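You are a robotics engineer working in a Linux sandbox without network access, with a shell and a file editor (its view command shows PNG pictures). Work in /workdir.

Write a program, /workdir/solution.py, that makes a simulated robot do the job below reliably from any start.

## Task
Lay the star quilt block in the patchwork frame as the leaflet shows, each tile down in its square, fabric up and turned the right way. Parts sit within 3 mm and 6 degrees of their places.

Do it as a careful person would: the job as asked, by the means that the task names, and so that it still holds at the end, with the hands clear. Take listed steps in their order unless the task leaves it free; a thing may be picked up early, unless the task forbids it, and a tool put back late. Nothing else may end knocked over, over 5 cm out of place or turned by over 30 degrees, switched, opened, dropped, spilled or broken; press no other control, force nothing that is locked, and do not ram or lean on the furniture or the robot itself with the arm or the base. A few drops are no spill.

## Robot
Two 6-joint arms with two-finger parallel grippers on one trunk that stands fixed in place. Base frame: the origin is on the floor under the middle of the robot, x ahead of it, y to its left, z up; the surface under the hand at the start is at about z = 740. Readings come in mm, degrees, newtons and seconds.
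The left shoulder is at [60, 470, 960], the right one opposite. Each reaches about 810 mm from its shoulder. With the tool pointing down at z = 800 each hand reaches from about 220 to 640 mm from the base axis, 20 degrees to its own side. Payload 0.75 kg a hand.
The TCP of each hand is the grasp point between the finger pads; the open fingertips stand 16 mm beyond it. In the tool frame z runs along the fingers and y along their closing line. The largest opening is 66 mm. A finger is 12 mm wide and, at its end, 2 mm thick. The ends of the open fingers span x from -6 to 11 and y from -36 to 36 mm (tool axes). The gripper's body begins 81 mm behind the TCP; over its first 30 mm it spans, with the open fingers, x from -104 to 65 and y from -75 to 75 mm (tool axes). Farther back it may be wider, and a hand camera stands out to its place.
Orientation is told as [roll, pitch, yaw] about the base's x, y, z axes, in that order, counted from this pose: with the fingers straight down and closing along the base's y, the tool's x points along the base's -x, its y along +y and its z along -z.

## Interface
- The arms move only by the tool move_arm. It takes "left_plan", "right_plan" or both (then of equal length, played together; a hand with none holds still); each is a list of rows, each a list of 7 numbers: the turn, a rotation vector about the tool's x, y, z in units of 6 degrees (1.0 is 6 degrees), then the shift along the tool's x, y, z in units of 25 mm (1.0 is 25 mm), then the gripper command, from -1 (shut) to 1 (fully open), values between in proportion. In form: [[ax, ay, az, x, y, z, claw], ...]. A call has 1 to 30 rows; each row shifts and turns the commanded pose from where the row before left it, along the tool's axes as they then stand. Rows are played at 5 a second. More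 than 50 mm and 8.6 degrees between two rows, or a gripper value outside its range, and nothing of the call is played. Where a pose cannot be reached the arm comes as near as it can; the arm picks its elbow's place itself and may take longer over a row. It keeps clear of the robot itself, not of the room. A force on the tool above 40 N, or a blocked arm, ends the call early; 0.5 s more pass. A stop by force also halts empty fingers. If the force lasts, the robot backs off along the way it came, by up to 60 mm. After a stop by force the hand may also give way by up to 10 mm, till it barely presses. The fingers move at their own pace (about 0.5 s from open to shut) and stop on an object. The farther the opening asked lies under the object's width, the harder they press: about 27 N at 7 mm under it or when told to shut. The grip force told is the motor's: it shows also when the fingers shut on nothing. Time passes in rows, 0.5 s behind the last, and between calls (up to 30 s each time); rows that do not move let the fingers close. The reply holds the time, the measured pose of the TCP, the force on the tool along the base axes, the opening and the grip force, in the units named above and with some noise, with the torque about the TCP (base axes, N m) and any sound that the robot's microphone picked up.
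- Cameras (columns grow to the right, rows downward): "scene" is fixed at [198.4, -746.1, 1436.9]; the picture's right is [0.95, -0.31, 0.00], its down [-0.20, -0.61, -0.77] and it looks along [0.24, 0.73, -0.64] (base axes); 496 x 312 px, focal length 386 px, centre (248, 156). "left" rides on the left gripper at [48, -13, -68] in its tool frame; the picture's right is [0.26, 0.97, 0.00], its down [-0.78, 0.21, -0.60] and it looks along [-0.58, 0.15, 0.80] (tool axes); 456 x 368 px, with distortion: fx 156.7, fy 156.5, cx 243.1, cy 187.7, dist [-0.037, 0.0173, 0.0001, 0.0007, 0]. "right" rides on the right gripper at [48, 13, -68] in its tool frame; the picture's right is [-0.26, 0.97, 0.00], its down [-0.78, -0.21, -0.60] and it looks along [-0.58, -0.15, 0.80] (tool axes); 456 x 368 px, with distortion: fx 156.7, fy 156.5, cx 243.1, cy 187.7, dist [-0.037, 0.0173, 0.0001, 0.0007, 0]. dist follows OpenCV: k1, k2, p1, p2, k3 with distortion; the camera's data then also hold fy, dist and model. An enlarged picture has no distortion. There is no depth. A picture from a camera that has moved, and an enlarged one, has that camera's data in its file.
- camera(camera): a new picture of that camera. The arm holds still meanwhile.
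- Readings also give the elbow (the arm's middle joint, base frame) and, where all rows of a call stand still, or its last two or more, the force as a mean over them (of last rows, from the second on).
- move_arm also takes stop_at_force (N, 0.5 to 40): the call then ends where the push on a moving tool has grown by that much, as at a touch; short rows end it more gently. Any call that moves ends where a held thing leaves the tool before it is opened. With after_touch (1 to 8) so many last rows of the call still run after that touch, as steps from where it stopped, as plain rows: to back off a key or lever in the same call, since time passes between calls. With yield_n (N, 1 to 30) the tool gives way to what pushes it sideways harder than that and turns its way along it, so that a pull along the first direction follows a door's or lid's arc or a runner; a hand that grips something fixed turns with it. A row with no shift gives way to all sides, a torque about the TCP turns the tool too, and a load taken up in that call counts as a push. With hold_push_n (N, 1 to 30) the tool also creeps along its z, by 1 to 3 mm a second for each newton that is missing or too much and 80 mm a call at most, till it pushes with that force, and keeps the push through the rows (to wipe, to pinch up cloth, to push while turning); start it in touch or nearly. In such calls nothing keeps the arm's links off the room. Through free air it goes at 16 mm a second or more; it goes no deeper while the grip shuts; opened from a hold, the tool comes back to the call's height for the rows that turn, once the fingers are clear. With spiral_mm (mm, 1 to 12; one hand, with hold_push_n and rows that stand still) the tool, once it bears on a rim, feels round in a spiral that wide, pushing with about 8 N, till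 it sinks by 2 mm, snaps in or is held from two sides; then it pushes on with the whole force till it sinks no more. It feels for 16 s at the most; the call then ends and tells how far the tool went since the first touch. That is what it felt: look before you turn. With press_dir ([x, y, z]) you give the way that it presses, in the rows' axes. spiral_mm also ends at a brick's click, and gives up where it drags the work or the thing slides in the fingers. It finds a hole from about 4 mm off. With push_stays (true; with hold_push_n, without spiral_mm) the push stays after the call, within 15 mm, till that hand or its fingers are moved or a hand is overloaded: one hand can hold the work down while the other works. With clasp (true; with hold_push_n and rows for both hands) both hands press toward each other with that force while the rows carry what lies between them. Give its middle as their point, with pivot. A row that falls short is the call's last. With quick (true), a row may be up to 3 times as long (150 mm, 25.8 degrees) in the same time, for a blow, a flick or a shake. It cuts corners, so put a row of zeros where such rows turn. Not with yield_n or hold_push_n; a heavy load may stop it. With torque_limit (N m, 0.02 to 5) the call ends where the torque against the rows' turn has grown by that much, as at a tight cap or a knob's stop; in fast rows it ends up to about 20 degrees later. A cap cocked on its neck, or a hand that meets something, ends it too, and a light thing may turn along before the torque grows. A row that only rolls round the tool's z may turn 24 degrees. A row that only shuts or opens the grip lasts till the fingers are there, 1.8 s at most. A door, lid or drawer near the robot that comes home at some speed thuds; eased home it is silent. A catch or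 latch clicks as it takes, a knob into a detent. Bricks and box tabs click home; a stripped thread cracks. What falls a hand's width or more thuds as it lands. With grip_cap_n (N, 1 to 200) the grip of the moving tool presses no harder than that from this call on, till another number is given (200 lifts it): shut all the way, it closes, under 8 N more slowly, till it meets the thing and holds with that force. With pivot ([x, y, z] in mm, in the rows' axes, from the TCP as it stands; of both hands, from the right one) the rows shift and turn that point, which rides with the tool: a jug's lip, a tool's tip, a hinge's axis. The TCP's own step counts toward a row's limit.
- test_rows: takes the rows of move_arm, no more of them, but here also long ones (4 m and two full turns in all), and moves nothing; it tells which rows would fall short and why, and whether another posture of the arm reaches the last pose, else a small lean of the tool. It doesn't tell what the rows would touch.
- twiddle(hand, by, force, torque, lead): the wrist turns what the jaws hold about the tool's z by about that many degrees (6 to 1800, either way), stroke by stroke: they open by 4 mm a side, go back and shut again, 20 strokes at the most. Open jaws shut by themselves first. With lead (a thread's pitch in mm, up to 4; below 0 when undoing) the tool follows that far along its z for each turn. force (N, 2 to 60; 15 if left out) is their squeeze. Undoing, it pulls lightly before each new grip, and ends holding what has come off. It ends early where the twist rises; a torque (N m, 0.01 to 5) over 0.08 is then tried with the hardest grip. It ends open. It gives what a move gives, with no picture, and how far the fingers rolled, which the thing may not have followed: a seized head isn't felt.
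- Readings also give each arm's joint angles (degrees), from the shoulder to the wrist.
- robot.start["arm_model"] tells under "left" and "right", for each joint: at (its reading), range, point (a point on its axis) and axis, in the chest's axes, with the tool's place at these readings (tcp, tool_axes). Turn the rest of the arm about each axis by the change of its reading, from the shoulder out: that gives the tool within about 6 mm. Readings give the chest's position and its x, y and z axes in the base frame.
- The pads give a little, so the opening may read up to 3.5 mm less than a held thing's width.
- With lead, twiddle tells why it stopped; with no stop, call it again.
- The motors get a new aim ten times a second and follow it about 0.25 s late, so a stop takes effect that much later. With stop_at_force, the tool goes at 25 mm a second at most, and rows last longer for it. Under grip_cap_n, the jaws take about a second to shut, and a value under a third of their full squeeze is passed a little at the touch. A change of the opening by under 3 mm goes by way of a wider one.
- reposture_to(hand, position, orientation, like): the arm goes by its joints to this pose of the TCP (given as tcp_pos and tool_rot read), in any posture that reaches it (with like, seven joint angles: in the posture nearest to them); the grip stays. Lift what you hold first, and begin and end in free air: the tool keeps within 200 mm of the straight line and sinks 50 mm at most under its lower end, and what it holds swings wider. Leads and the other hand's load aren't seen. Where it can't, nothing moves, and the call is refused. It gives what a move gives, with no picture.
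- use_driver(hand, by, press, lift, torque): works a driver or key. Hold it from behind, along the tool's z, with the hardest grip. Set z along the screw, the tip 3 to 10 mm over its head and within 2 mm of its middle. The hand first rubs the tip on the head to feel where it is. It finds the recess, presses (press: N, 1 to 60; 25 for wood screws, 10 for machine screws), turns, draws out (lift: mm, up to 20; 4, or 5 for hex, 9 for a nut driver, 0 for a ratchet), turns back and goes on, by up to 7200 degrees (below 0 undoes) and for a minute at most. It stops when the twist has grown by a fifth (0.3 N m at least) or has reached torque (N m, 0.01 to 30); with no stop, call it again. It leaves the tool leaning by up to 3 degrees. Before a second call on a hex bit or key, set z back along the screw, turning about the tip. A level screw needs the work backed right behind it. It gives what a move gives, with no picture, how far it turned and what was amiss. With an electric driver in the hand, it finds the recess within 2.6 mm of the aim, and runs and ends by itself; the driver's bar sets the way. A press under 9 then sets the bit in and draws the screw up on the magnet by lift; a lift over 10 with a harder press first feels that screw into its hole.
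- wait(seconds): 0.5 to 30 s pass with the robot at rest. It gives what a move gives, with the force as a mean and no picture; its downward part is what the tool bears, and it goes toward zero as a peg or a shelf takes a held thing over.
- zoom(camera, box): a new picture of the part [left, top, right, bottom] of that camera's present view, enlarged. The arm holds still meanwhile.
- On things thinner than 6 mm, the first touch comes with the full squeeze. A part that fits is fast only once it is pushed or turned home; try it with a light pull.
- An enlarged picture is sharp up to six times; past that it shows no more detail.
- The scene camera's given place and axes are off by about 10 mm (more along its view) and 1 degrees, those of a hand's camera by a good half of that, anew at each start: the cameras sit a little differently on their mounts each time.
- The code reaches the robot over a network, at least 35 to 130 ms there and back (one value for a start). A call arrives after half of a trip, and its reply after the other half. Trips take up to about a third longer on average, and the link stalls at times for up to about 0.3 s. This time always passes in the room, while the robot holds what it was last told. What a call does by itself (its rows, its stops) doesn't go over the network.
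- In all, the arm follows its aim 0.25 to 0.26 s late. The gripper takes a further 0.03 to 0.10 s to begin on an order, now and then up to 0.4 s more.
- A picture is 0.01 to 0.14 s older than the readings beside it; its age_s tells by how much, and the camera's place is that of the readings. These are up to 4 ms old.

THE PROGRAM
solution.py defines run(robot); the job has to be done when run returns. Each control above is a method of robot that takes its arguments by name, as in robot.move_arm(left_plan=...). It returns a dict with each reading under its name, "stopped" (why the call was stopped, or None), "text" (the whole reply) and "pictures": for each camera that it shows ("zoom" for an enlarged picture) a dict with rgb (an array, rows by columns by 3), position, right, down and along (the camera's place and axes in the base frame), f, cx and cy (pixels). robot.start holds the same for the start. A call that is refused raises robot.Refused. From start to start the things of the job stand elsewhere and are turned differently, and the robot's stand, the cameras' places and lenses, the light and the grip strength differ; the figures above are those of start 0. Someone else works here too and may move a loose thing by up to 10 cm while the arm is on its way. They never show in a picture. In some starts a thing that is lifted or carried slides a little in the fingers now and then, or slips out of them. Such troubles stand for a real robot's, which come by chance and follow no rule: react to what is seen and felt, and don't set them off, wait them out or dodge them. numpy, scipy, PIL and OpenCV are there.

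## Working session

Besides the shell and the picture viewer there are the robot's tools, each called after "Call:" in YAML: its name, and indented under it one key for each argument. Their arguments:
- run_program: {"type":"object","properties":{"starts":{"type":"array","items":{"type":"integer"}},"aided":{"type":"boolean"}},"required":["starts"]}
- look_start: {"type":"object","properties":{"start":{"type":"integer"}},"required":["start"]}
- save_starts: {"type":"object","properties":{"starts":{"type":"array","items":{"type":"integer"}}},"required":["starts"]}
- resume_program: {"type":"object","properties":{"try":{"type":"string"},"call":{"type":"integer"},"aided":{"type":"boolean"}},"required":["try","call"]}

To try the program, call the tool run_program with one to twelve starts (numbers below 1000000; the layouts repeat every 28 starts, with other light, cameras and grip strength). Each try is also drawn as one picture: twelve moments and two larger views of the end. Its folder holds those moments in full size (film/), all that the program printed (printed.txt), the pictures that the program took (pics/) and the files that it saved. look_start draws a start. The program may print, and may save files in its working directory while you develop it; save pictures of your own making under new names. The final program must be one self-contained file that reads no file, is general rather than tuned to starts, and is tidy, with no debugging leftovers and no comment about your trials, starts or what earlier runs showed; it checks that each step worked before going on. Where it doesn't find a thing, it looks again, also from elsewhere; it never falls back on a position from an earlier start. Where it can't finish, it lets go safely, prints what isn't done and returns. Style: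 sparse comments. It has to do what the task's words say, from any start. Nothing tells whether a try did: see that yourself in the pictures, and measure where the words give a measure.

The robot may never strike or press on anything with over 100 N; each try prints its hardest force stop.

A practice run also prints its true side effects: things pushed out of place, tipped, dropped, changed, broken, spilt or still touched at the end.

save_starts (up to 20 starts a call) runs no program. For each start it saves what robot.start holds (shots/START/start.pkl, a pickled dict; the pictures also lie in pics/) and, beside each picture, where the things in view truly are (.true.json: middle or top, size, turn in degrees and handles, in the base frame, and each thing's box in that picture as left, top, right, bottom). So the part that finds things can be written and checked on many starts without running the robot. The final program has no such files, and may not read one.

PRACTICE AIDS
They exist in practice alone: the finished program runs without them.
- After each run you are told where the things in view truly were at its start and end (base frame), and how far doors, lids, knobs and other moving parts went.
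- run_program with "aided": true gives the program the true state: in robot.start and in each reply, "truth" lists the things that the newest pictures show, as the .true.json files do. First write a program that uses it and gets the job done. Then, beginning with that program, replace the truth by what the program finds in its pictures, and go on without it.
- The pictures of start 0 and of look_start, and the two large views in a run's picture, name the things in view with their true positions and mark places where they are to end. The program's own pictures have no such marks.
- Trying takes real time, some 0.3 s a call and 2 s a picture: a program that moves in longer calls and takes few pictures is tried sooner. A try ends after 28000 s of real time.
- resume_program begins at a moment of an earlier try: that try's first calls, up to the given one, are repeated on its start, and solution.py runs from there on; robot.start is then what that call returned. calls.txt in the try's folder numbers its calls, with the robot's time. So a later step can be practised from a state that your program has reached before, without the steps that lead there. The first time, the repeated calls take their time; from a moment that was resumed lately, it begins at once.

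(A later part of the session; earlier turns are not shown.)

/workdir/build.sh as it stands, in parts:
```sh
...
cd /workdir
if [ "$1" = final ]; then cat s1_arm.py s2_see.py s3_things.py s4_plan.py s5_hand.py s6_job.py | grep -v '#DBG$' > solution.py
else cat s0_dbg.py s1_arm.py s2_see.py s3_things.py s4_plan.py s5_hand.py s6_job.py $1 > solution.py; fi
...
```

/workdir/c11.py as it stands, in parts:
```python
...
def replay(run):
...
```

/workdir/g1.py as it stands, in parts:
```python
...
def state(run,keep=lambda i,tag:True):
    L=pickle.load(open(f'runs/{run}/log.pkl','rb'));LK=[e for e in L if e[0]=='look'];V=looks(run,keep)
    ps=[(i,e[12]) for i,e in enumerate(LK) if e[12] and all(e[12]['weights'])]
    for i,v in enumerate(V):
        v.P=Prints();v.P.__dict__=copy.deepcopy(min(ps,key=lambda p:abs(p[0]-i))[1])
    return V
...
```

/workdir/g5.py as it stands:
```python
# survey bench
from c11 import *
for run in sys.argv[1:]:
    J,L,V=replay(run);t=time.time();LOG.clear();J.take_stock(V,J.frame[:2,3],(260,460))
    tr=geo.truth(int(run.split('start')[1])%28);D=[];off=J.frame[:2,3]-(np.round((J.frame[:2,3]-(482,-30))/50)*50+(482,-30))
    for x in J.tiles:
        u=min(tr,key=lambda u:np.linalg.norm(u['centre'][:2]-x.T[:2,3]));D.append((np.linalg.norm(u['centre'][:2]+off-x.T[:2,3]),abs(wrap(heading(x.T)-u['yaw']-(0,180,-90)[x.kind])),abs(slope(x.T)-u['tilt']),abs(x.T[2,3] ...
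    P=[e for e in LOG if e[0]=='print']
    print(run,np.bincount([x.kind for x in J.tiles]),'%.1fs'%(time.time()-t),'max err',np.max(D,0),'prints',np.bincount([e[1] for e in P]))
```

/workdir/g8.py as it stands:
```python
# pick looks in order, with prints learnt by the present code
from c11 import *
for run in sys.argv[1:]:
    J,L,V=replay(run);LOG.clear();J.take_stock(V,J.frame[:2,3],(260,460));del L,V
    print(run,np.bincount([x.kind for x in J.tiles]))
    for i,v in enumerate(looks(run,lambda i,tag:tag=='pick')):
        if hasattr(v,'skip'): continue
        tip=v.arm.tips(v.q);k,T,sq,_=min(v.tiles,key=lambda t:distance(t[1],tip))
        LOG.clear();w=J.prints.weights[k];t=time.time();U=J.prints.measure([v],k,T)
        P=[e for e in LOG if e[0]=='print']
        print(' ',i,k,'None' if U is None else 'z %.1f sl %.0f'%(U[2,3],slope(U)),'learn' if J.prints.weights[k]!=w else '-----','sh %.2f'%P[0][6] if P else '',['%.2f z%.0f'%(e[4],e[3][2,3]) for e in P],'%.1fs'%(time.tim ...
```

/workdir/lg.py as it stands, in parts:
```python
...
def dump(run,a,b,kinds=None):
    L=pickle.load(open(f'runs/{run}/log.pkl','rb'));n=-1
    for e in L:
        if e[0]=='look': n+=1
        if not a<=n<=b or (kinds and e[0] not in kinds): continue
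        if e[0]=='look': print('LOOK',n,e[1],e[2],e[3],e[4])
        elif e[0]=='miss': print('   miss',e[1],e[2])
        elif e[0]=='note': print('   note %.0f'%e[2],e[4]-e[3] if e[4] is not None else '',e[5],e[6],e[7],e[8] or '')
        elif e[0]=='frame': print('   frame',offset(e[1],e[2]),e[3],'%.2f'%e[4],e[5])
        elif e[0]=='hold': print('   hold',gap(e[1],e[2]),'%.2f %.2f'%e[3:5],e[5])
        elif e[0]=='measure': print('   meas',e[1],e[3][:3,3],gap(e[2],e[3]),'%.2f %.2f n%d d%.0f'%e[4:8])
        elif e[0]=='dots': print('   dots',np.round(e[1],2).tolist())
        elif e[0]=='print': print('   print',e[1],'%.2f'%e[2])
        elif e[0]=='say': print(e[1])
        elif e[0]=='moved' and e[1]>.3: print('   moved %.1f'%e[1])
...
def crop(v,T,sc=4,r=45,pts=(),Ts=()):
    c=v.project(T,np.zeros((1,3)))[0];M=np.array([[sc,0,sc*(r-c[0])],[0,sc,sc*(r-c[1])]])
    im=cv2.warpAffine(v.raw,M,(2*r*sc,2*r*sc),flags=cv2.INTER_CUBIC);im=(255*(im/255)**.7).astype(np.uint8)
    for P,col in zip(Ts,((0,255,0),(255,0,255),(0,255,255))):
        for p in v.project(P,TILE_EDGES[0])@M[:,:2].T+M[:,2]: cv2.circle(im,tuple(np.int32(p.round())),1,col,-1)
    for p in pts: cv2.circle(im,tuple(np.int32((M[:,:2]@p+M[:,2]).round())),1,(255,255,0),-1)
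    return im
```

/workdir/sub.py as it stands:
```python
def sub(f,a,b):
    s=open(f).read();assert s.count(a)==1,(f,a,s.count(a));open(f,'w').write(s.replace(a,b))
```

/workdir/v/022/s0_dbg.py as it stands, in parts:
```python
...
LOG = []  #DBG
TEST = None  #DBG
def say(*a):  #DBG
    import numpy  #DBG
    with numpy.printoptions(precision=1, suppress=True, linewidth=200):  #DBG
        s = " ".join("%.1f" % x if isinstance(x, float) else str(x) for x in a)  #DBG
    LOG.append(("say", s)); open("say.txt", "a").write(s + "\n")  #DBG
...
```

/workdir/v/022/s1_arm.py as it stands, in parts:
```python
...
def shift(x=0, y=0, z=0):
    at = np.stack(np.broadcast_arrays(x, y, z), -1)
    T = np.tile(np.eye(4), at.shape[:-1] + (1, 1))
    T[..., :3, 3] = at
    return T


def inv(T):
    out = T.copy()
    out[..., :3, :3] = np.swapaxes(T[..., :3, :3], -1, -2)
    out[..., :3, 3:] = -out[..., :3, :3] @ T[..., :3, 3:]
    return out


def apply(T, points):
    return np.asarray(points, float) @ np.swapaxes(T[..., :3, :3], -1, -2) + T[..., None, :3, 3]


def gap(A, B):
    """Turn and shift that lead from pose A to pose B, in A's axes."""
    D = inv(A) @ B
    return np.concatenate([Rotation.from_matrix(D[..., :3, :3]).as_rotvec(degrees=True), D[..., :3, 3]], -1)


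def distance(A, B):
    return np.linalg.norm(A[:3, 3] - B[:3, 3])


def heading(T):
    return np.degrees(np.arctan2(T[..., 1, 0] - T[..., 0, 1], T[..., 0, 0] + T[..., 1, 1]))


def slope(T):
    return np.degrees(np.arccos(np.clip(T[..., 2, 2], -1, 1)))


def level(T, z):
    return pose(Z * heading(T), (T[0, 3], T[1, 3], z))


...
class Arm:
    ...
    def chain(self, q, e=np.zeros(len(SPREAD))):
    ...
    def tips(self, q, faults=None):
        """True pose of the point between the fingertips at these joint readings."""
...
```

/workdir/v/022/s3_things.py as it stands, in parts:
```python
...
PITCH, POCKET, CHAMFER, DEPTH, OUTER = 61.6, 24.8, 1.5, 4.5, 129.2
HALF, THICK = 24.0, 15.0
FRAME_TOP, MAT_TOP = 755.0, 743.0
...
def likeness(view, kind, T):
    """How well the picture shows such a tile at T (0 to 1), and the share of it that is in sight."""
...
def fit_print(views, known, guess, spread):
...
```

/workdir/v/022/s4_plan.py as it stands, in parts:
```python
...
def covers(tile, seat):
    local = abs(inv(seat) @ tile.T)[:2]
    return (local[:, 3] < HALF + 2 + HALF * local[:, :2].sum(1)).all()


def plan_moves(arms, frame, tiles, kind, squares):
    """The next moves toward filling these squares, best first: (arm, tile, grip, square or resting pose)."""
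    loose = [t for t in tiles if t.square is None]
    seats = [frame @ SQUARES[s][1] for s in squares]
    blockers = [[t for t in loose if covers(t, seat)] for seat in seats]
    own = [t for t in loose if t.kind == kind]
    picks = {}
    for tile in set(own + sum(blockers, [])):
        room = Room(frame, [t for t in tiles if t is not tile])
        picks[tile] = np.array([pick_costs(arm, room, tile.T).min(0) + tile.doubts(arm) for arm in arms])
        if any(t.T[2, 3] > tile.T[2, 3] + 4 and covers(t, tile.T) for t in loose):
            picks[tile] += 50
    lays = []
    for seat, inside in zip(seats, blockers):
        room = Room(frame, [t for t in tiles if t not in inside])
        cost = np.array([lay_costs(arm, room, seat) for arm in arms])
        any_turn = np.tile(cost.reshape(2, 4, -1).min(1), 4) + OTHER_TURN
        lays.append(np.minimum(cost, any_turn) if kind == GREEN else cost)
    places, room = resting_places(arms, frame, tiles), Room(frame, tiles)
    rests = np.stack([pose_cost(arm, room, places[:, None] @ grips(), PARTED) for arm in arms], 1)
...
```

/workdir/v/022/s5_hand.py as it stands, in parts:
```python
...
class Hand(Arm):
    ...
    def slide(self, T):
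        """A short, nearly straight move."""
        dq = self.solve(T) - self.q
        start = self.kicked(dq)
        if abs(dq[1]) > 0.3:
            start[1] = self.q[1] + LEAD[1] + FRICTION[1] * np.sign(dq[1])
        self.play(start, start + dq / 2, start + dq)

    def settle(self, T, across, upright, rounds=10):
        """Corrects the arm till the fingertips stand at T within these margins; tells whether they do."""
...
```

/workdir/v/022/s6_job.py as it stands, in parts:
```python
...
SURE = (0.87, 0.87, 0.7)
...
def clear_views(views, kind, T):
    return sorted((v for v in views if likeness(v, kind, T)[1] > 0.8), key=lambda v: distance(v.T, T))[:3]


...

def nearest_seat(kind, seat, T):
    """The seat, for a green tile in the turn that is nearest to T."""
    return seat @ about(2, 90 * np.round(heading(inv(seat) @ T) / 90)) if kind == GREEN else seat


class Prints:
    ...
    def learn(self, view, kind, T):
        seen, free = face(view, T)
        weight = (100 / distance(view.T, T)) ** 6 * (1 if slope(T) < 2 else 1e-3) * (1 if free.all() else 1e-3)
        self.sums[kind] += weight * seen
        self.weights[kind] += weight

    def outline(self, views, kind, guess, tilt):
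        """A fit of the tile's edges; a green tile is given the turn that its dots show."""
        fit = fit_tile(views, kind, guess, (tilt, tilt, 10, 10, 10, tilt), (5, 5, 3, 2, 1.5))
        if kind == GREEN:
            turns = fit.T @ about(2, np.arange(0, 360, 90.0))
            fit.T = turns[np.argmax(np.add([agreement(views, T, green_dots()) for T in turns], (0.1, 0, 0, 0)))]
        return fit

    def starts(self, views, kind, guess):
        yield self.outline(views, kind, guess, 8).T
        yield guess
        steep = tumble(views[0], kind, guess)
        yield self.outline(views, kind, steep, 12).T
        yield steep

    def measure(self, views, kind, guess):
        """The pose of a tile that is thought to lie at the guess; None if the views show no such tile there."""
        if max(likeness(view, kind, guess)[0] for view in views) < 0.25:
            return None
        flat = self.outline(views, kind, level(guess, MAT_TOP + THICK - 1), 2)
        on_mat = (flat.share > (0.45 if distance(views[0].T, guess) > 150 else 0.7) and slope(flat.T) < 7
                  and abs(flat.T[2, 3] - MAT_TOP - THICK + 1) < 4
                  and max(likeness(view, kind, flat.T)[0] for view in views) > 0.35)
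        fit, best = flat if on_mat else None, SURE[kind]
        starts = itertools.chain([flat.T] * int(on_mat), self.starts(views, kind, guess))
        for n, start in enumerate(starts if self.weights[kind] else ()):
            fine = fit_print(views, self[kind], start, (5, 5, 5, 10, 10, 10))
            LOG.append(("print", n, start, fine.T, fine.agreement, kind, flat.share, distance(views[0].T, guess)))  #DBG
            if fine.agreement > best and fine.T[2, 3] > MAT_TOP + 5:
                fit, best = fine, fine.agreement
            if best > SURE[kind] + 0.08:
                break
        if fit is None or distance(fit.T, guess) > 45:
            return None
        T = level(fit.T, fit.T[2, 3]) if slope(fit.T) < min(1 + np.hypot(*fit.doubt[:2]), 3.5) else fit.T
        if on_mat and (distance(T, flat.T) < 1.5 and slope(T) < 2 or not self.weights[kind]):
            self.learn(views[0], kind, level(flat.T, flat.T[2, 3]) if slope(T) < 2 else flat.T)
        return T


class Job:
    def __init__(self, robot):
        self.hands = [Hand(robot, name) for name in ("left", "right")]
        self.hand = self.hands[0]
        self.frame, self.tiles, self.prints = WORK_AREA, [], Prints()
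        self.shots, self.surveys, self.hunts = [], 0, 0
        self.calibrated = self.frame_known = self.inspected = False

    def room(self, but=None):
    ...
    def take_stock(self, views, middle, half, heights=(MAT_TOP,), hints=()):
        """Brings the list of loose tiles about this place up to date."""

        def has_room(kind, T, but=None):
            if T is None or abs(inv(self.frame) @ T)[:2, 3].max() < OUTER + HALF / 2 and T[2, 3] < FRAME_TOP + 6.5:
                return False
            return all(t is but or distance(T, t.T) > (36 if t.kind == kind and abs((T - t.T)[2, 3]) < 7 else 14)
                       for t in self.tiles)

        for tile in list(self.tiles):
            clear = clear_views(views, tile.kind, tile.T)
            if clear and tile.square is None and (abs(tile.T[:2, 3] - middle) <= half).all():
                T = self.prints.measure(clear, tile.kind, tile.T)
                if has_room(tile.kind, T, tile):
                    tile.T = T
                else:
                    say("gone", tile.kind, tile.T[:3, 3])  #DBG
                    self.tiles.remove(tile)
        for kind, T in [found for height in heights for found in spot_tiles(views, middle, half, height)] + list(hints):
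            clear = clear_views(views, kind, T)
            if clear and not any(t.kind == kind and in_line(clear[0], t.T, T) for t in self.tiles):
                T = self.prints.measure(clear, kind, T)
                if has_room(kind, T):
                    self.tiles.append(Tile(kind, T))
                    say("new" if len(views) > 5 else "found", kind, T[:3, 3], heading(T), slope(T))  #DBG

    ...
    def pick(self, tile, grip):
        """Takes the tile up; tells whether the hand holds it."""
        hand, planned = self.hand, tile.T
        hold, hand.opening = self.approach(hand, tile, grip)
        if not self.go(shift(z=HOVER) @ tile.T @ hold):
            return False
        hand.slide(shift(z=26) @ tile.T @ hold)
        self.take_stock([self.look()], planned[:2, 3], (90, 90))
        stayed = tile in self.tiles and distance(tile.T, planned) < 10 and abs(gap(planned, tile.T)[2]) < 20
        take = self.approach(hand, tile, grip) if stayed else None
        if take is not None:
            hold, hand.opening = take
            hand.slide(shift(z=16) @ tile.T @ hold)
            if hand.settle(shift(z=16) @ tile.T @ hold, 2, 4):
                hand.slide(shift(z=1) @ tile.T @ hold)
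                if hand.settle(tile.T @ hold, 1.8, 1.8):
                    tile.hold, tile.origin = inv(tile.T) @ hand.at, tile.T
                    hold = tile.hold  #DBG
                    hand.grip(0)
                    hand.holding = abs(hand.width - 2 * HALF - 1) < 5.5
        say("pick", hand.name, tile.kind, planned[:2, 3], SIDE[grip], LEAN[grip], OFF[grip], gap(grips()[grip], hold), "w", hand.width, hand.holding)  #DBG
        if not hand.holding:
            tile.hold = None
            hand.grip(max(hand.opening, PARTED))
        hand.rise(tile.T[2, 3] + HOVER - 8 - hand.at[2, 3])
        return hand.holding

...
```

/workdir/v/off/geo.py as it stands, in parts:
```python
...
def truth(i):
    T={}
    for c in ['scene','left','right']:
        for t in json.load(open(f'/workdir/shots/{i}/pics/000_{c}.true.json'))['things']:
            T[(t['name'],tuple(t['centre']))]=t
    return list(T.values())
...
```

View /workdir/v/f1.png

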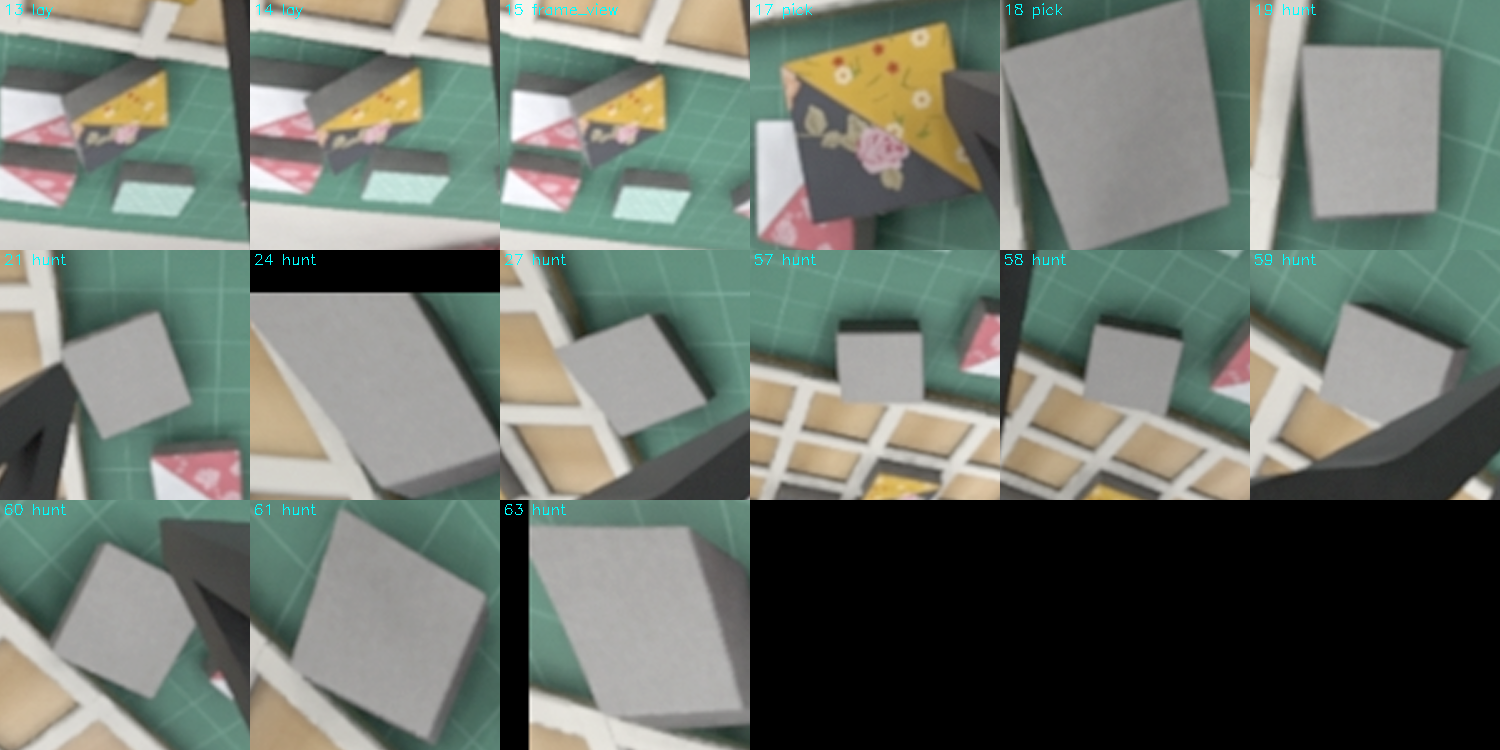

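```bash
cd /workdir && python3 - <<'E'
from sub import sub
sub('lg.py',"""        elif e[0]=='measure': print('   meas',e[1],e[3][:3,3],gap(e[2],e[3]),'%.2f %.2f n%d d%.0f'%e[4:8])
        elif e[0]=='dots': print('   dots',np.round(e[1],2).tolist())
        elif e[0]=='print': print('   print',e[1],'%.2f'%e[2])
""","""        elif e[0]=='print': print('   print k%d n%d'%(e[5],e[1]),e[3][:3,3],'h%.0f s%.0f ag %.2f sh %.2f d%.0f'%(heading(e[3]),slope(e[3]),e[4],e[6],e[7]))
""")
E
timeout 100 python3 lg.py 022_start80 17 17
cat > h3.py <<'E'
from g1 import *
V=state('022_start80',lambda i,t:i in(17,18));v=V[17]
T=[e for e in v.after if e[0]=='print' and e[5]==0][0][3];print(T)
N=[e for e in v.after if e[0]=='note']
for e in N:
    t=v.arm.tips(e[3]);print(e[5],'tips in tile',apply(inv(T)@t,[(0,e[5]/2,0),(0,-e[5]/2,0)]).round(1).tolist(),'world',apply(t,[(0,e[5]/2,0),(0,-e[5]/2,0)]).round(1).tolist())
print([(k,U[:3,3].round(),heading(U).round()) for k,U,_,_ in v.tiles if distance(U,T)<90])
cv2.imwrite('v/f1.png',np.hstack([cv2.resize(x.raw,None,fx=1.6,fy=1.6) for x in V[17:19]])[...,::-1])
E
timeout 100 python3 h3.py
```

```text
LOOK 17 pick right [ 29.1  61.7  50.8  41.1  91.2 105.4] 57.9
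   print k1 n0 [ 390.8 -118.1  751.9] h-85 s5 ag 0.34 sh 0.58 d145
   print k1 n1 [ 390.9 -118.1  752. ] h-85 s5 ag 0.34 sh 0.58 d145
   print k1 n2 [ 403.4 -114.7  769.1] h-85 s39 ag 0.00 sh 0.58 d145
   print k1 n3 [ 387.7 -117.7  754.2] h-88 s34 ag 0.02 sh 0.58 d145
gone 1 [ 395.6 -115.9  757.3]
   print k0 n0 [432.6 -92.2 766.9] h19 s31 ag 0.99 sh 0.41 d112
   note 299 [ 0.1 -0.1 -0.8  0.   0.2  0.1] 57.9 [2.3, 0.8, 2.1] 0.1 
   miss 0 [-0.3 -0.1  0.1  0.3 -1.4 -2.6]
   note 301 [ 0.1  0.2 -1.4  0.1  0.4  0.4] 57.9 [-1.3, -1.8, 2.6] 0.1 
   miss 0 [-0.3  0.6 -0.  -1.8  0.  -4.3]
   note 302 [ 0.2  0.1 -1.1  0.1  0.3  0.5] 57.5 [-2.6, -1.2, 5.3] 0.0 
   miss 1 [ 0.2  0.3 -0.  -0.6 -0.3 -0.7]
   note 304 [ 0.4 -0.2 -0.4 -0.  -0.2  0.2] 14.0 [-8.9, -5.5, 6.3] 24.4 
pick right 0 [432.5 -91.7] 270.0 36.0 0.0 [-0.3 -0.2 -0.1  0.7  0.2 -0.7] w 14.0 False
   note 306 [ 0.3 -0.2 -0.6 -0.3 -0.1  0.6] 57.0 [0.0, -1.2, 6.6] 0.2 
   note 308 [ 0.1 -2.3  0.2  0.2  0.2  0. ] 58.4 [11.7, 7.0, -4.4] 0.1 
   note 315 [   0.8   -4.    11.9   -2.6  -15.2 -100.5] 58.4 [9.0, 8.3, -1.1] 0.0 
   note 320 [ 0.1 -2.  -0.  -0.  -0.1  0.1] 58.4 [7.3, 7.6, -2.1] 0.0 
   note 321 [-0.1 -0.3 -0.1  0.2 -0.  -0.3] 58.4 [2.4, 0.9, 2.1] 0.1 
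[[  0.81  -0.33   0.48 432.62]
 [  0.29   0.94   0.16 -92.22]
 [ -0.51   0.     0.86 766.92]
 [  0.     0.     0.     1.  ]]
57.9 tips in tile [[19.7, 1.5, 9.0], [-38.2, 1.5, 9.0]] world [[452.5, -83.7, 764.7], [405.4, -100.2, 794.1]]
57.9 tips in tile [[28.3, -0.5, -2.1], [-29.6, -0.6, -2.8]] world [[454.7, -85.0, 750.7], [407.4, -101.7, 779.6]]
57.5 tips in tile [[28.9, 0.1, -6.0], [-28.6, 0.2, -6.2]] world [[453.3, -84.9, 747.1], [406.4, -101.2, 776.0]]
14.0 tips in tile [[8.1, -1.1, -5.3], [-5.9, -1.1, -5.3]] world [[437.0, -91.9, 758.3], [425.6, -95.8, 765.4]]
57.0 tips in tile [[29.0, 0.1, -5.9], [-28.0, -0.0, -6.0]] world [[453.3, -84.8, 747.1], [407.0, -101.2, 776.0]]
58.4 tips in tile [[9.1, 0.9, 31.0], [-49.3, 1.1, 30.7]] world [[454.6, -83.7, 789.0], [407.0, -100.2, 818.4]]
58.4 tips in tile [[-66.4, 7.7, 51.3], [-17.5, -5.2, 80.6]] world [[400.8, -95.5, 844.9], [458.8, -88.9, 845.2]]
58.4 tips in tile [[-22.6, -28.4, 32.7], [-22.7, 30.0, 32.8]] world [[439.3, -120.1, 806.5], [420.1, -65.0, 806.8]]
58.4 tips in tile [[-13.8, -28.8, 15.1], [-13.6, 29.6, 15.1]] world [[438.2, -120.9, 786.7], [419.1, -65.7, 787.0]]
[(1, array([ 396., -116.,  757.]), np.float64(-87.0)), (0, array([433., -92., 767.]), np.float64(19.0))]
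```

View /workdir/v/f1.png

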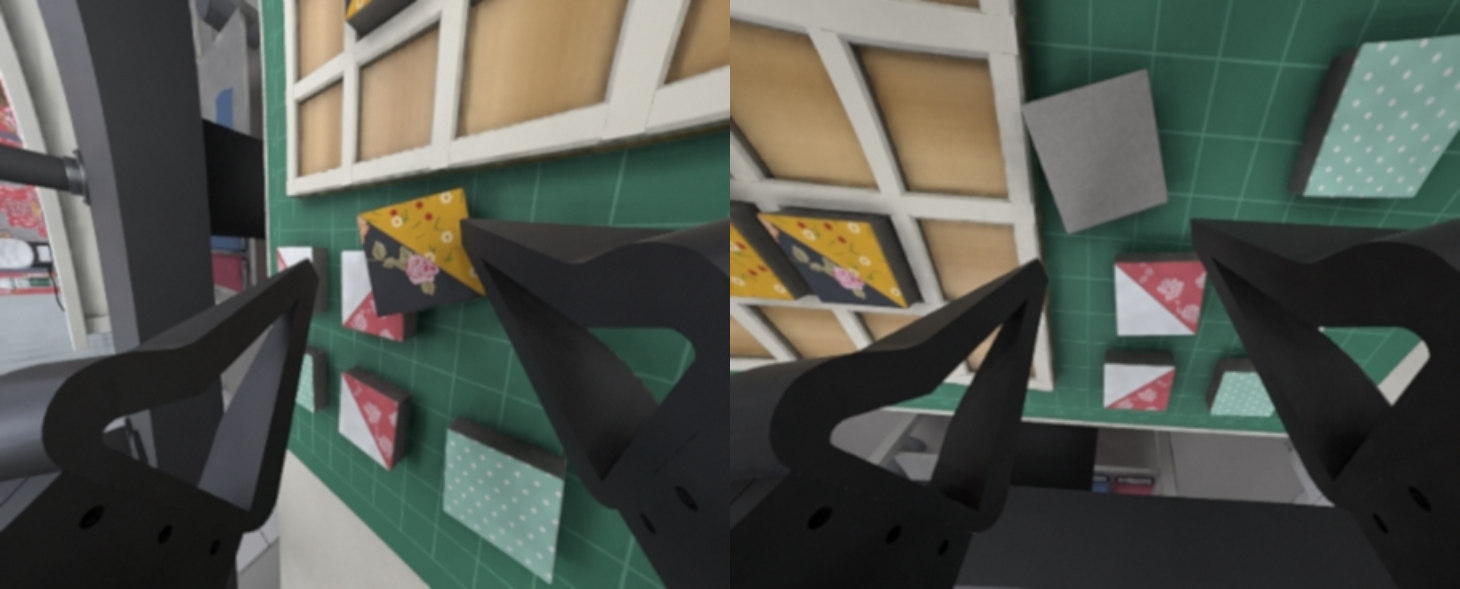

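```bash
cd /workdir && for r in runs/01[6-9]_* runs/020_*; do echo $r $(grep -c "^pick" $r/say.txt) picks $(grep -c "^STOP" $r/say.txt) stops $(grep -c "slid" $r/say.txt) slid $(grep -c "^gone" $r/say.txt) gone $(grep -c "put back" $r/say.txt) putback $(grep -c "NOT SEATED" $r/say.txt) notseated; done; for r in runs/022_*; do echo $r $(grep -c "^pick" $r/say.txt) picks $(grep -c "False$" $r/say.txt) failed $(grep -c "^TEST" $r/say.txt) drops $(grep -c "^STOP" $r/say.txt) stops $(grep -c "slid" $r/say.txt) slid $(grep -c "^gone" $r/say.txt) gone $(grep -c "put back" $r/say.txt) putback $(grep -c "NOT SEATED" $r/say.txt) notseated; done; grep -v "^new\|  lay \|  seat" runs/022_start73/say.txt | cut -c1-140
```

```text
runs/016_start0 16 picks 0 stops 0 slid 0 gone 0 putback 0 notseated
runs/016_start1 16 picks 0 stops 0 slid 0 gone 1 putback 4 notseated
runs/017_start0 picks stops slid gone putback notseated
runs/018_start0 picks stops slid gone putback notseated
runs/019_start1 19 picks 0 stops 0 slid 1 gone 0 putback 2 notseated
runs/019_start8 25 picks 0 stops 0 slid 0 gone 7 putback 1 notseated
runs/020_start36 18 picks 0 stops 1 slid 1 gone 0 putback 0 notseated
runs/020_start37 19 picks 0 stops 0 slid 1 gone 2 putback 0 notseated
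runs/020_start42 18 picks 1 stops 0 slid 1 gone 1 putback 1 notseated
runs/020_start45 41 picks 0 stops 0 slid 28 gone 1 putback 0 notseated
runs/020_start47 18 picks 0 stops 0 slid 0 gone 2 putback 0 notseated
runs/020_start49 16 picks 0 stops 1 slid 0 gone 0 putback 0 notseated
runs/020_start51 20 picks 17 stops 1 slid 2 gone 2 putback 1 notseated
runs/020_start53 16 picks 0 stops 0 slid 0 gone 0 putback 0 notseated
runs/022_start58 24 picks 0 failed 8 drops 8 stops 0 slid 0 gone 0 putback 1 notseated
runs/022_start60 27 picks 3 failed 8 drops 8 stops 0 slid 9 gone 0 putback 5 notseated
runs/022_start73 36 picks 7 failed 10 drops 10 stops 0 slid 7 gone 1 putback 0 notseated
runs/022_start75 23 picks 2 failed 7 drops 7 stops 0 slid 1 gone 1 putback 0 notseated
runs/022_start80 6 picks 2 failed 1 drops 1 stops 0 slid 2 gone 0 putback 0 notseated
runs/022_start82 27 picks 3 failed 8 drops 8 stops 0 slid 1 gone 0 putback 0 notseated
frame [535.4  21.2] 24 23 0.7 1.2
tiles [4 8 4]
pick right 0 [ 578.9 -169.6] 90.0 9.0 0.0 [-0.   0.3 -0.1 -0.6 -1.1  1. ] w 46.8 True
pick right 0 [ 526.5 -308.1] 180.0 36.0 10.0 [-0.3  0.2 -0.3  0.3  0.1 -0.1] w 46.9 True
TEST DROP [ 541.4 -122.   794.1]
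STOP None [ 541.3 -121.9  793.9] 0.0
found 0 [ 550.7 -130.1  763.7] -30.0 0.0
pick right 0 [ 550.7 -130.1] 270.0 36.0 10.0 [ 5.9  0.  -8.1  0.   0.   0. ] w 62.9 False
pick right 0 [ 550.6 -130.4] 90.0 0.0 0.0 [-0.2  0.   0.1  0.6  0.5  0.7] w 46.8 True
pick right 0 [ 526.8 -308.3] 180.0 36.0 10.0 [ 0.3 -0.  -0.4  0.3 -1.2 -1.2] w 47.0 True
pick right 0 [ 682.9 -170.4] 0.0 36.0 0.0 [ 0.1 -0.2 -0.2 -0.7  0.3  0.7] w 46.9 True
TEST DROP [531.6 -36.3 791.4]
STOP None [531.5 -36.5 791. ] 0.0
found 0 [527.2 -36.3 777.4] -99.5 16.6
pick right 0 [527.2 -36.3] 270.0 18.0 0.0 [-0.4 -0.3 -0.2 -1.  -0.   0.2] w 46.9 True
pick left 0 [578.3 212.4] 270.0 9.0 0.0 [-0.   0.   0.1  0.3  0.9  0.9] w 46.6 True
pick left 0 [498.1 212.3] 0.0 27.0 10.0 [-0.2  0.   0.  -1.3 -0.3  1. ] w 47.0 True
TEST DROP [550.   84.9 790. ]
STOP None [551.3  83.9 789.7] 0.1
found 0 [551.2  74.5 776.3] 76.9 10.7
pick left 0 [551.2  74.5] 90.0 27.0 0.0 [-0.1  0.3 -0.   1.5 -0.6 -0.5] w 47.0 True
pick right 1 [ 498.6 -169.6] 0.0 36.0 10.0 [-0.3 -0.1  0.1 -2.1  0.1  0.5] w 47.0 True
put back
TEST DROP [ 420.3 -211.9  797.4]
STOP None [ 420.5 -212.2  797.7] 0.0
found 1 [ 418.3 -221.1  771.9] 19.3 30.1
pick right 1 [ 699.  -339.6] 90.0 18.0 0.0 [-0.2 -0.  -0.  -0.3  0.3  1.6] w 47.0 True
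pick right 1 [ 540.4 -173.2] 0.0 36.0 10.0 [-0.   0.  -0.2  1.9  0.9 -0.7] w 46.8 True
pick left 1 [417.3 276. ] 90.0 36.0 0.0 [ 0.1 -0.   0.3  0.4  0.2 -0.9] w 47.0 True
TEST DROP [578.9 102.1 795.7]
STOP None [578.7 102.  795.5] 0.0
gone 1 [417.2 212.3 756.6]
found 1 [417.1 211.6 756. ] -93.4 0.0
found 1 [572.3 104.  774.3] 122.5 23.3
pick left 1 [572.3 104. ] 180.0 9.0 0.0 [-6.5 -0.8  9.  -0.1  0.4 -0.3] w 49.7 True
pick left 1 [417.3 211.7] 90.0 36.0 0.0 [ 0.4 -0.2  0.2 -0.6  0.1 -0.1] w 47.0 True
pick left 1 [578.3 294.3] 0.0 0.0 0.0 [-0.  -0.3  0.  -0.7 -0.3 -1.5] w 46.9 True
TEST DROP [507.6 129.3 791.6]
STOP None [507.5 129.3 791.5] 0.0
found 1 [508.6 129.5 769.1] -166.4 0.0
pick left 1 [508.6 129.5] 0.0 0.0 0.0 [ 0.   0.   0.1 -1.4  0.3  1.2] w 46.7 True
pick right 1 [ 457.  -269.9] 180.0 18.0 0.0 [ 0.   0.3  0.1  0.4 -0.3 -1.6] w 47.0 True
gone 1 [ 418.5 -169.9  757. ]
pick right 1 [ 417.9 -221.1] 180.0 27.0 0.0 [ 0.1  0.   0.   0.9 -1.5 -0.6] w 0.0 False
gone 1 [ 417.8 -220.9  772. ]
found 1 [ 411.3 -199.7  766.4] 12.0 20.9
found 1 [ 416.6 -156.5  755.6] 177.8 0.0
gone 1 [ 416.6 -156.5  755.6]
pick right 1 [ 416.6 -156.5] 270.0 27.0 0.0 [0. 0. 0. 0. 0. 0.] w 58.2 False
found 1 [ 416.9 -156.9  756.8] 177.9 4.2
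gone 1 [ 416.9 -156.9  756.8]
pick right 1 [ 416.9 -156.9] 270.0 27.0 0.0 [0. 0. 0. 0. 0. 0.] w 58.2 False
found 1 [ 417.  -156.9  756.5] 177.9 0.0
gone 1 [ 417.  -156.9  756.5]
found 1 [ 416.7 -156.8  757.4] 177.8 0.0
pick right 1 [ 417.  -156.9] 270.0 27.0 0.0 [0. 0. 0. 0. 0. 0.] w 58.2 False
pick right 1 [ 416.7 -156.8] 270.0 27.0 0.0 [-0.3  0.1  0.1  1.5  1.4 -1.1] w 46.8 True
TEST DROP [542.8 -81.9 795.2]
STOP None [543.1 -82.1 795.1] 0.0
found 1 [548.1 -81.  771.9] 10.2 0.0
pick right 1 [548.1 -81. ] 180.0 18.0 0.0 [ 3.3  0.4 -9.3  0.7 -0.9 -1.1] w 49.6 True
pick left 1 [726.8 293.4] 180.0 36.0 10.0 [-5.8 -0.4  8.  -1.8  0.7  0.3] w 49.8 True
pick right 1 [ 411.1 -199.8] 270.0 9.0 0.0 [0. 0. 0. 0. 0. 0.] w 58.6 False
gone 1 [ 410.6 -192.9  757.2]
pick right 1 [ 410.6 -192.9] 0.0 9.0 0.0 [0. 0. 0. 0. 0. 0.] w 58.6 False
found 1 [ 410.6 -192.7  757.3] 13.4 0.0
pick right 1 [ 410.6 -192.7] 0.0 9.0 0.0 [ 0.1 -0.1  0.  -0.5 -0.2 -0.1] w 46.7 True
TEST DROP [436.  -36.4 791.5]
STOP None [436.  -36.5 791.3] 0.0
found 1 [435.7 -35.8 770.2] -74.1 0.0
pick right 1 [435.7 -35.8] 270.0 9.0 0.0 [-0.1 -0.3 -0.3 -1.5  0.2  1.4] w 46.7 True
pick left 2 [658.7 212. ] 180.0 18.0 0.0 [ 0.  -0.3 -0.1 -0.8 -0.   0.9] w 46.8 True
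pick right 2 [ 625.4 -264.7] 90.0 -9.0 0.0 [-0.   0.5  0.1  1.6  0.3  1.6] w 46.9 True
TEST DROP [ 528.9 -161.8  790.6]
STOP None [ 529.1 -161.6  790.5] 0.0
found 2 [ 529.  -161.2  756.9] 18.7 0.0
pick left 2 [497.5 294. ] 270.0 27.0 0.0 [ 0.2 -0.1 -0.2  1.5 -0.  -0.7] w 47.2 True
pick right 2 [ 374.2 -252.7] 0.0 36.0 10.0 [-0.2 -0.3  0.1  0.9  1.   0.3] w 46.9 True
pick right 2 [ 529.  -161.2] 180.0 0.0 0.0 [-0.   0.2  0.1 -0.1 -0.6 -0.8] w 46.9 True
TEST DROP [465.8 -98.1 791.7]
STOP None [465.5 -98.5 792.4] 0.0
found 2 [461.5 -98.1 775.4] 176.8 15.2
pick right 2 [461.5 -98.1] 270.0 0.0 0.0 [ 0.1  0.1 -0.2  0.3  1.   0.2] w 46.9 True
inspect 6grep: runs/017_start0/say.txt: No such file or directory
grep: runs/017_start0/say.txt: No such file or directory
grep: runs/017_start0/say.txt: No such file or directory
grep: runs/017_start0/say.txt: No such file or directory
grep: runs/017_start0/say.txt: No such file or directory
grep: runs/017_start0/say.txt: No such file or directory
grep: runs/018_start0/say.txt: No such file or directory
grep: runs/018_start0/say.txt: No such file or directory
grep: runs/018_start0/say.txt: No such file or directory
grep: runs/018_start0/say.txt: No such file or directory
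grep: runs/018_start0/say.txt: No such file or directory
grep: runs/018_start0/say.txt: No such file or directory
```

```bash
cd /workdir && for s in 73 75; do grep -B9 "put back" runs/022_start$s/say.txt | cut -c1-140; echo; done; grep -B6 -A8 "NOT SEATED" runs/022_start58/say.txt | cut -c1-140; grep -h -B2 -A3 "False$" runs/022_start75/say.txt runs/022_start82/say.txt | cut -c1-140
```

```text
pick left 0 [498.1 212.3] 0.0 27.0 10.0 [-0.2  0.   0.  -1.3 -0.3  1. ] w 47.0 True
TEST DROP [550.   84.9 790. ]
STOP None [551.3  83.9 789.7] 0.1
found 0 [551.2  74.5 776.3] 76.9 10.7
pick left 0 [551.2  74.5] 90.0 27.0 0.0 [-0.1  0.3 -0.   1.5 -0.6 -0.5] w 47.0 True
  lay 0 tip 0 [ -2.   -1.5  -1.3  -0.4  -1.2 -20.3]
  lay 1 tip 0 [0.3 0.6 0.  0.  0.2 1.2]
  seat 5 [-0.5  0.3 -0.3 -0.5 -0.3 -0. ] up 0.3 0.99 2 turn 0.0
pick right 1 [ 498.6 -169.6] 0.0 36.0 10.0 [-0.3 -0.1  0.1 -2.1  0.1  0.5] w 47.0 True
put back

  seat 0 [-0.3  0.1  0.4  0.1  0.2  0.1] up 0.3 0.98 2 turn 0.0
pick right 2 [ 574.4 -300.7] 0.0 0.0 0.0 [-0.  -0.2 -0.3  1.   0.6  0.1] w 46.6 True
TEST DROP [ 447.4 -134.   791.7]
STOP None [ 447.4 -133.8  791.5] 0.2
found 2 [ 443.6 -130.4  774. ] 76.1 20.1
pick right 2 [ 443.6 -130.4] 90.0 0.0 0.0 [ 0.1  0.1 -0.   0.4 -1.1 -1.5] w 46.5 True
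  lay 0 tip 0 [ -0.5  -0.2  -0.   -1.9  -1.5 -20. ]
frame not seen 26 0.5
frame not seen 28 0.5
put back

  seat 1 [ 0.   0.2 -0.3 -0.1 -0.4 -0.6] up -0.5 0.99 2 turn 0.0
found 2 [ 283.7 -324.5  756.7] -167.2 0.0
pick right 1 [ 369.  -308.1] 270.0 0.0 0.0 [-0.4  0.   0.2  0.2  0.6 -0.2] w 46.7 True
  lay 0 tip 0 [  0.5   0.6   0.4  -0.2   0.9 -15.8]
  lay 1 tip 0 [-0.2  0.1  0.1 -0.4 -0.7  0.5]
  seat 14 [ 3.8 -1.3 -0.  -0.4  0.1  0.7] up 2.9 0.99 2 turn 0.0
  NOT SEATED
push right 1 [357.7 -64.  766.8] [-0.3 -1.3 -0. ] 0.0 0.0
  pressed [-0.2  0.1  0.  -0.8 -0.2 -1.6] [-2.0, -1.4, 15.9]
  seat 14 [-0.8  1.3 -0.2 -0.7  0.8  0. ] up 0.9 0.99 2 turn 0.0
pick left 1 [594.7 282.5] 0.0 0.0 0.0 [-0.   0.1  0.2  0.2  0.  -0.8] w 46.8 True
TEST DROP [363.7  23.2 790.7]
STOP None [364.2  23.1 790.7] 0.0
found 1 [360.4  22.6 774.2] -6.5 13.0
pick right 1 [360.4  22.6] 270.0 0.0 0.0 [-0.2 -0.1  0.1 -0.5 -0.4 -2.5] w 46.8 True
STOP None [ 523.9 -145.8  791. ] 0.0
found 1 [ 523.2 -159.2  772.7] -36.9 34.1
pick right 1 [ 523.2 -159.2] 270.0 9.0 0.0 [-0.3  0.1 -0.4 -0.4  0.3  0.4] w 13.8 False
gone 1 [ 523.2 -158.9  772.6]
pick right 1 [ 523.2 -158.9] 90.0 -18.0 0.0 [0. 0. 0. 0. 0. 0.] w 58.0 False
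pick right 1 [ 487.3 -201.8] 90.0 0.0 0.0 [-0.3  0.3  0.1  0.9  1.  -0.9] w 47.0 True
  lay 0 tip 0 [ -0.1  -0.6   0.5   0.3  -1.  -19.3]
  lay 1 tip 0 [-0.  -0.3  0.   0.7 -0.3  2.5]
--
gone 1 [576.3 304.4 756.5]
found 1 [517.3 320.  757. ] -79.1 0.0
pick left 1 [576.3 304.4] 0.0 0.0 0.0 [0. 0. 0. 0. 0. 0.] w 57.6 False
pick left 1 [517.3 320. ] 0.0 0.0 0.0 [ 0.1 -0.   0.1  0.5 -0.2  0.6] w 46.7 True
TEST DROP [422.1 125.4 790.1]
STOP None [422.6 125.4 790. ] 0.0
--
  lay 1 tip 0 [-0.2  0.  -0.2 -0.2 -0.3  1.1]
  seat 12 [-0.6  0.2  0.2 -0.2  0.2 -0.1] up 0.2 0.97 2 turn 0.0
pick left 2 [576.1 192.5] 180.0 9.0 0.0 [0. 0. 0. 0. 0. 0.] w 57.9 False
pick left 2 [575.7 189.4] 90.0 0.0 0.0 [ 0.1 -0.1 -0.  -0.3  0.2 -0.8] w 46.9 True
TEST DROP [549.6 132.5 790.8]
STOP None [549.7 133.2 792.3] 0.0
--
  lay 1 tip 0 [-0.5  0.1  0.4 -0.1 -0.6  3. ]
  seat 15 [ 0.1 -0.3 -0.   0.4 -0.2 -0.2] up -0.0 0.96 2 turn 0.0
pick right 2 [ 303.8 -306.1] 90.0 9.0 0.0 [0. 0. 0. 0. 0. 0.] w 57.9 False
pick right 2 [ 302.4 -307.1] 0.0 9.0 0.0 [-0.3  0.3 -0.1  1.1  1.3 -0.7] w 46.9 True
TEST DROP [ 497.6 -117.   792. ]
STOP None [ 498.2 -116.   791.5] 0.0
```

```bash
cd /workdir && python3 - <<'E'
from sub import sub
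f='s6_job.py'
sub(f,'''        hand.slide(shift(z=26) @ tile.T @ hold)''','''        hand.slide(tile.T @ shift(z=26) @ hold)''')
sub(f,'''            hand.slide(shift(z=16) @ tile.T @ hold)
            if hand.settle(shift(z=16) @ tile.T @ hold, 2, 4):
                hand.slide(shift(z=1) @ tile.T @ hold)
''','''            hand.slide(tile.T @ shift(z=16) @ hold)
            if hand.settle(tile.T @ shift(z=16) @ hold, 2, 4):
                hand.slide(tile.T @ shift(z=1) @ hold)
''')
s=open(f).read()
a=s.index('    def measure(self, views, kind, guess):');b=s.index('class Job:')
s=s[:a]+'''    def measure(self, views, kind, guess, frame):
        """The pose of a tile that is thought to lie at the guess; None if the views show no such tile there."""
        if max(likeness(view, kind, guess)[0] for view in views) < 0.25:
            return None
        near, known = distance(views[0].T, guess) < 150, self.weights[kind] > 0
        flat = self.outline(views, kind, level(guess, MAT_TOP + THICK - 1), 2)
        on_mat = (flat.share > (0.7 if near else 0.45) and slope(flat.T) < 7 and not sunk(flat.T, frame)
                  and abs(flat.T[2, 3] - MAT_TOP - THICK + 1) < 4
                  and max(likeness(view, kind, flat.T)[0] for view in views) > 0.35)
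        fit, best = flat if on_mat else None, SURE[kind]
        for start in itertools.chain([flat.T] * int(on_mat), self.starts(views, kind, guess)) if known else ():
            fine = fit_print(views, self[kind], start, (5, 5, 5, 10, 10, 10))
            LOG.append(("print", 0, start, fine.T, fine.agreement, kind, flat.share, distance(views[0].T, guess)))  #DBG
            if fine.agreement > best and not sunk(fine.T, frame):
                fit, best = fine, fine.agreement
            if best > SURE[kind] + 0.08:
                break
        if fit is None or distance(fit.T, guess) > 45:
            return None
        T = level(fit.T, fit.T[2, 3]) if slope(fit.T) < min(1 + np.hypot(*fit.doubt[:2]), 3.5) else fit.T
        if on_mat and (not known or (near or len(views) > 1) and distance(T, flat.T) < 1.5 and slope(T) < 2):
            self.learn(views[0], kind, level(flat.T, flat.T[2, 3]) if slope(T) < 2 else flat.T)
        return T


'''+s[b:]
open(f,'w').write(s)
sub(f,'''def nearest_seat(''','''def sunk(T, frame):
    """Whether a tile at T would lie lower than the mat or the frame lets it."""
    over_frame = abs(inv(frame) @ T)[:2, 3].max() < OUTER + HALF / 2
    return T[2, 3] < (FRAME_TOP + 6.5 if over_frame else MAT_TOP + 5)


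def nearest_seat(''')
sub(f,'''            if T is None or abs(inv(self.frame) @ T)[:2, 3].max() < OUTER + HALF / 2 and T[2, 3] < FRAME_TOP + 6.5:
                return False
            return all(t is but or distance(T, t.T) > (36 if t.kind == kind and abs((T - t.T)[2, 3]) < 7 else 14)
                       for t in self.tiles)
''','''            return T is not None and all(
                t is but or distance(T, t.T) > (36 if t.kind == kind and abs((T - t.T)[2, 3]) < 7 else 14)
                for t in self.tiles)
''')
sub(f,'self.prints.measure(clear, tile.kind, tile.T)','self.prints.measure(clear, tile.kind, tile.T, self.frame)')
sub(f,'self.prints.measure(clear, kind, T)','self.prints.measure(clear, kind, T, self.frame)')
sub(f,'''                else:
                    say("gone"''','''                elif not buried(tile, self.tiles):
                    say("gone"''')
f='s4_plan.py'
sub(f,'''def plan_moves(''','''def buried(tile, tiles):
    return any(t.square is None and t.T[2, 3] > tile.T[2, 3] + 4 and covers(t, tile.T) for t in tiles)


def plan_moves(''')
sub(f,'''        if any(t.T[2, 3] > tile.T[2, 3] + 4 and covers(t, tile.T) for t in loose):
''','''        if buried(tile, tiles):
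''')
sub('g8.py','measure([v],k,T)','measure([v],k,T,v.frame)')
E
./build.sh; export OMP_NUM_THREADS=1; timeout 500 python3 g5.py 022_start58 022_start60 022_start73 022_start75 022_start80 022_start82 020_start45 020_start51
```

```text
022_start58 [4 8 3] 7.5s max err [3.06 1.4  2.91 2.26] prints [19]
022_start60 [4 8 4] 5.5s max err [4.76 1.47 0.   1.23] prints [17]
022_start73 [4 8 4] 8.0s max err [3.88 0.65 1.99 1.75] prints [21]
022_start75 [4 8 4] 7.5s max err [3.1  0.99 0.   0.86] prints [17]
022_start80 [4 8 4] 6.9s max err [7.04 1.49 2.17 1.46] prints [21]
022_start82 [4 8 4] 9.0s max err [ 10.96 106.97   7.96   3.76] prints [27]
020_start45 [4 8 4] 7.3s max err [2.08 1.31 2.21 0.61] prints [21]
020_start51 [4 8 4] 6.3s max err [6.8  1.24 0.   2.35] prints [17]
```

```bash
cd /workdir && grep "^new" runs/022_start82/say.txt; python3 - <<'E'
import geo,numpy as np
for u in geo.truth(82%28): print(np.round(u['centre']),round(u['yaw']),round(u['tilt'],1),u.get('name','')[:10])
E
grep -n "pick right 1 \[ 7" -A4 runs/022_start82/say.txt
```

```text
new 1 [ 410.1 -190.7  756.5] -3.9 0.0
new 2 [410.3 286.8 757.1] -3.7 0.0
new 1 [ 318.  -175.4  757. ] -180.0 0.0
new 1 [491.3 328.1 757.2] 151.6 0.0
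new 1 [327.2 325.1 754.6] -60.0 0.0
new 2 [576.1 192.5 754.9] 29.0 8.0
new 2 [ 506.3 -279.5  757.4] 72.1 0.0
new 1 [ 374.2 -311.5  757.1] -177.1 0.0
new 1 [575.5 304.6 756.9] -61.2 0.0
new 0 [419.4 215.1 757.1] -29.9 0.0
new 0 [488.4 202.1 756.9] 178.7 0.0
new 0 [ 558.1 -181.9  757.1] -1.2 0.0
new 1 [334.9 219.9 756.9] -116.3 0.0
new 0 [ 478.3 -179.4  756.9] 175.4 0.0
new 1 [ 708.6 -253.5  753.2] -121.4 0.0
new 2 [ 303.8 -306.1  757.9] 14.1 0.0
[475. 210. 750.] -180 0 yellow and
[ 315. -170.  750.] 1 0 red and wh
[ 375. -304.  750.] 4 0 red and wh
[ 304. -302.  750.] -165 0 green dott
[406. 221. 750.] -28 0 yellow and
[ 408. -183.  750.] 177 0 red and wh
[474. 335. 750.] -27 0 red and wh
[395. 292. 750.] 88 0 green dott
[ 555. -170.  750.] 0 0 yellow and
[313. 324. 750.] 121 0 red and wh
[ 708. -238.  747.] 60 0 red and wh
[562. 200. 750.] -134 0 green dott
[ 475. -170.  750.] 177 0 yellow and
[559. 314. 750.] 121 0 red and wh
[322. 223. 750.] 65 0 red and wh
[ 506. -269.  750.] 163 0 green dott
88:pick right 1 [ 708.6 -253.5] 0.0 36.0 10.0 [-0.2  0.   0.1 -0.8  1.3  0.7] w 46.7 True
89-TEST DROP [499.8 -70.4 793.4]
90-STOP None [499.9 -70.8 793.2] 0.1
91-found 1 [514.9 -71.3 774. ] 179.5 14.1
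92-pick right 1 [514.9 -71.3] 90.0 27.0 0.0 [-0.1  0.  -0.   1.   1.2 -1.7] w 47.2 True
```

```bash
cd /workdir && cat > h4.py <<'E'
from c11 import *
J,L,V=replay('022_start82');LOG.clear();J.take_stock(V,J.frame[:2,3],(260,460))
for e in LOG:
    if e[0]=='print' and e[5]==2: print(e[2][:3,3],'h%.0f s%.0f ->'%(heading(e[2]),slope(e[2])),e[3][:3,3],'h%.0f s%.0f ag %.2f sh %.2f d%.0f'%(heading(e[3]),slope(e[3]),e[4],e[6],e[7]))
t=[t for t in J.tiles if t.kind==2 and t.T[0,3]>560][0]
cv2.imwrite('v/f1.png',np.hstack([crop(v,t.T,5,35,Ts=[t.T]) for v in clear_views(V,2,t.T)])[...,::-1])
E
OMP_NUM_THREADS=1 timeout 200 python3 h4.py
```

```text
[575.41 189.97 757.33] h135 s0 -> [575.41 189.69 757.36] h135 s2 ag 0.04 sh 0.89 d241
[575.37 189.98 757.37] h135 s0 -> [575.39 189.7  757.37] h135 s2 ag 0.04 sh 0.89 d241
[574.14 188.45 759.  ] h40 s0 -> [576.11 192.54 754.92] h29 s8 ag 0.86 sh 0.89 d241
[ 506.26 -279.49  757.42] h72 s1 -> [ 506.3  -279.94  756.99] h72 s4 ag 0.12 sh 0.86 d243
[ 506.23 -279.49  757.48] h72 s1 -> [ 506.3  -279.95  756.99] h72 s4 ag 0.12 sh 0.86 d243
[ 506.14 -277.55  759.  ] h70 s0 -> [ 505.58 -279.83  757.19] h70 s5 ag 0.35 sh 0.86 d243
[ 506.19 -279.45  757.56] h72 s1 -> [ 506.3  -279.95  757.01] h72 s4 ag 0.12 sh 0.86 d243
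[ 503.2  -278.19  768.03] h73 s3 -> [ 505.24 -279.69  757.24] h70 s7 ag 0.45 sh 0.86 d243
[ 302.74 -307.89  755.95] h14 s1 -> [ 303.8  -306.12  757.87] h14 s1 ag 0.84 sh 0.82 d324Traceback (most recent call last):
  File "/workdir/h4.py", line 6, in <module>
    cv2.imwrite('v/f1.png',np.hstack([crop(v,t.T,5,35,Ts=[t.T]) for v in clear_views(V,2,t.T)])[...,::-1])
                                      ~~~~^^^^^^^^^^^^^^^^^^^^^
  File "/workdir/lg.py", line 32, in crop
    im=cv2.warpAffine(v.raw,M,(2*r*sc,2*r*sc),flags=cv2.INTER_CUBIC);im=(255*(im/255)**.7).astype(np.uint8)
                      ^^^^^
AttributeError: 'View' object has no attribute 'raw'
```

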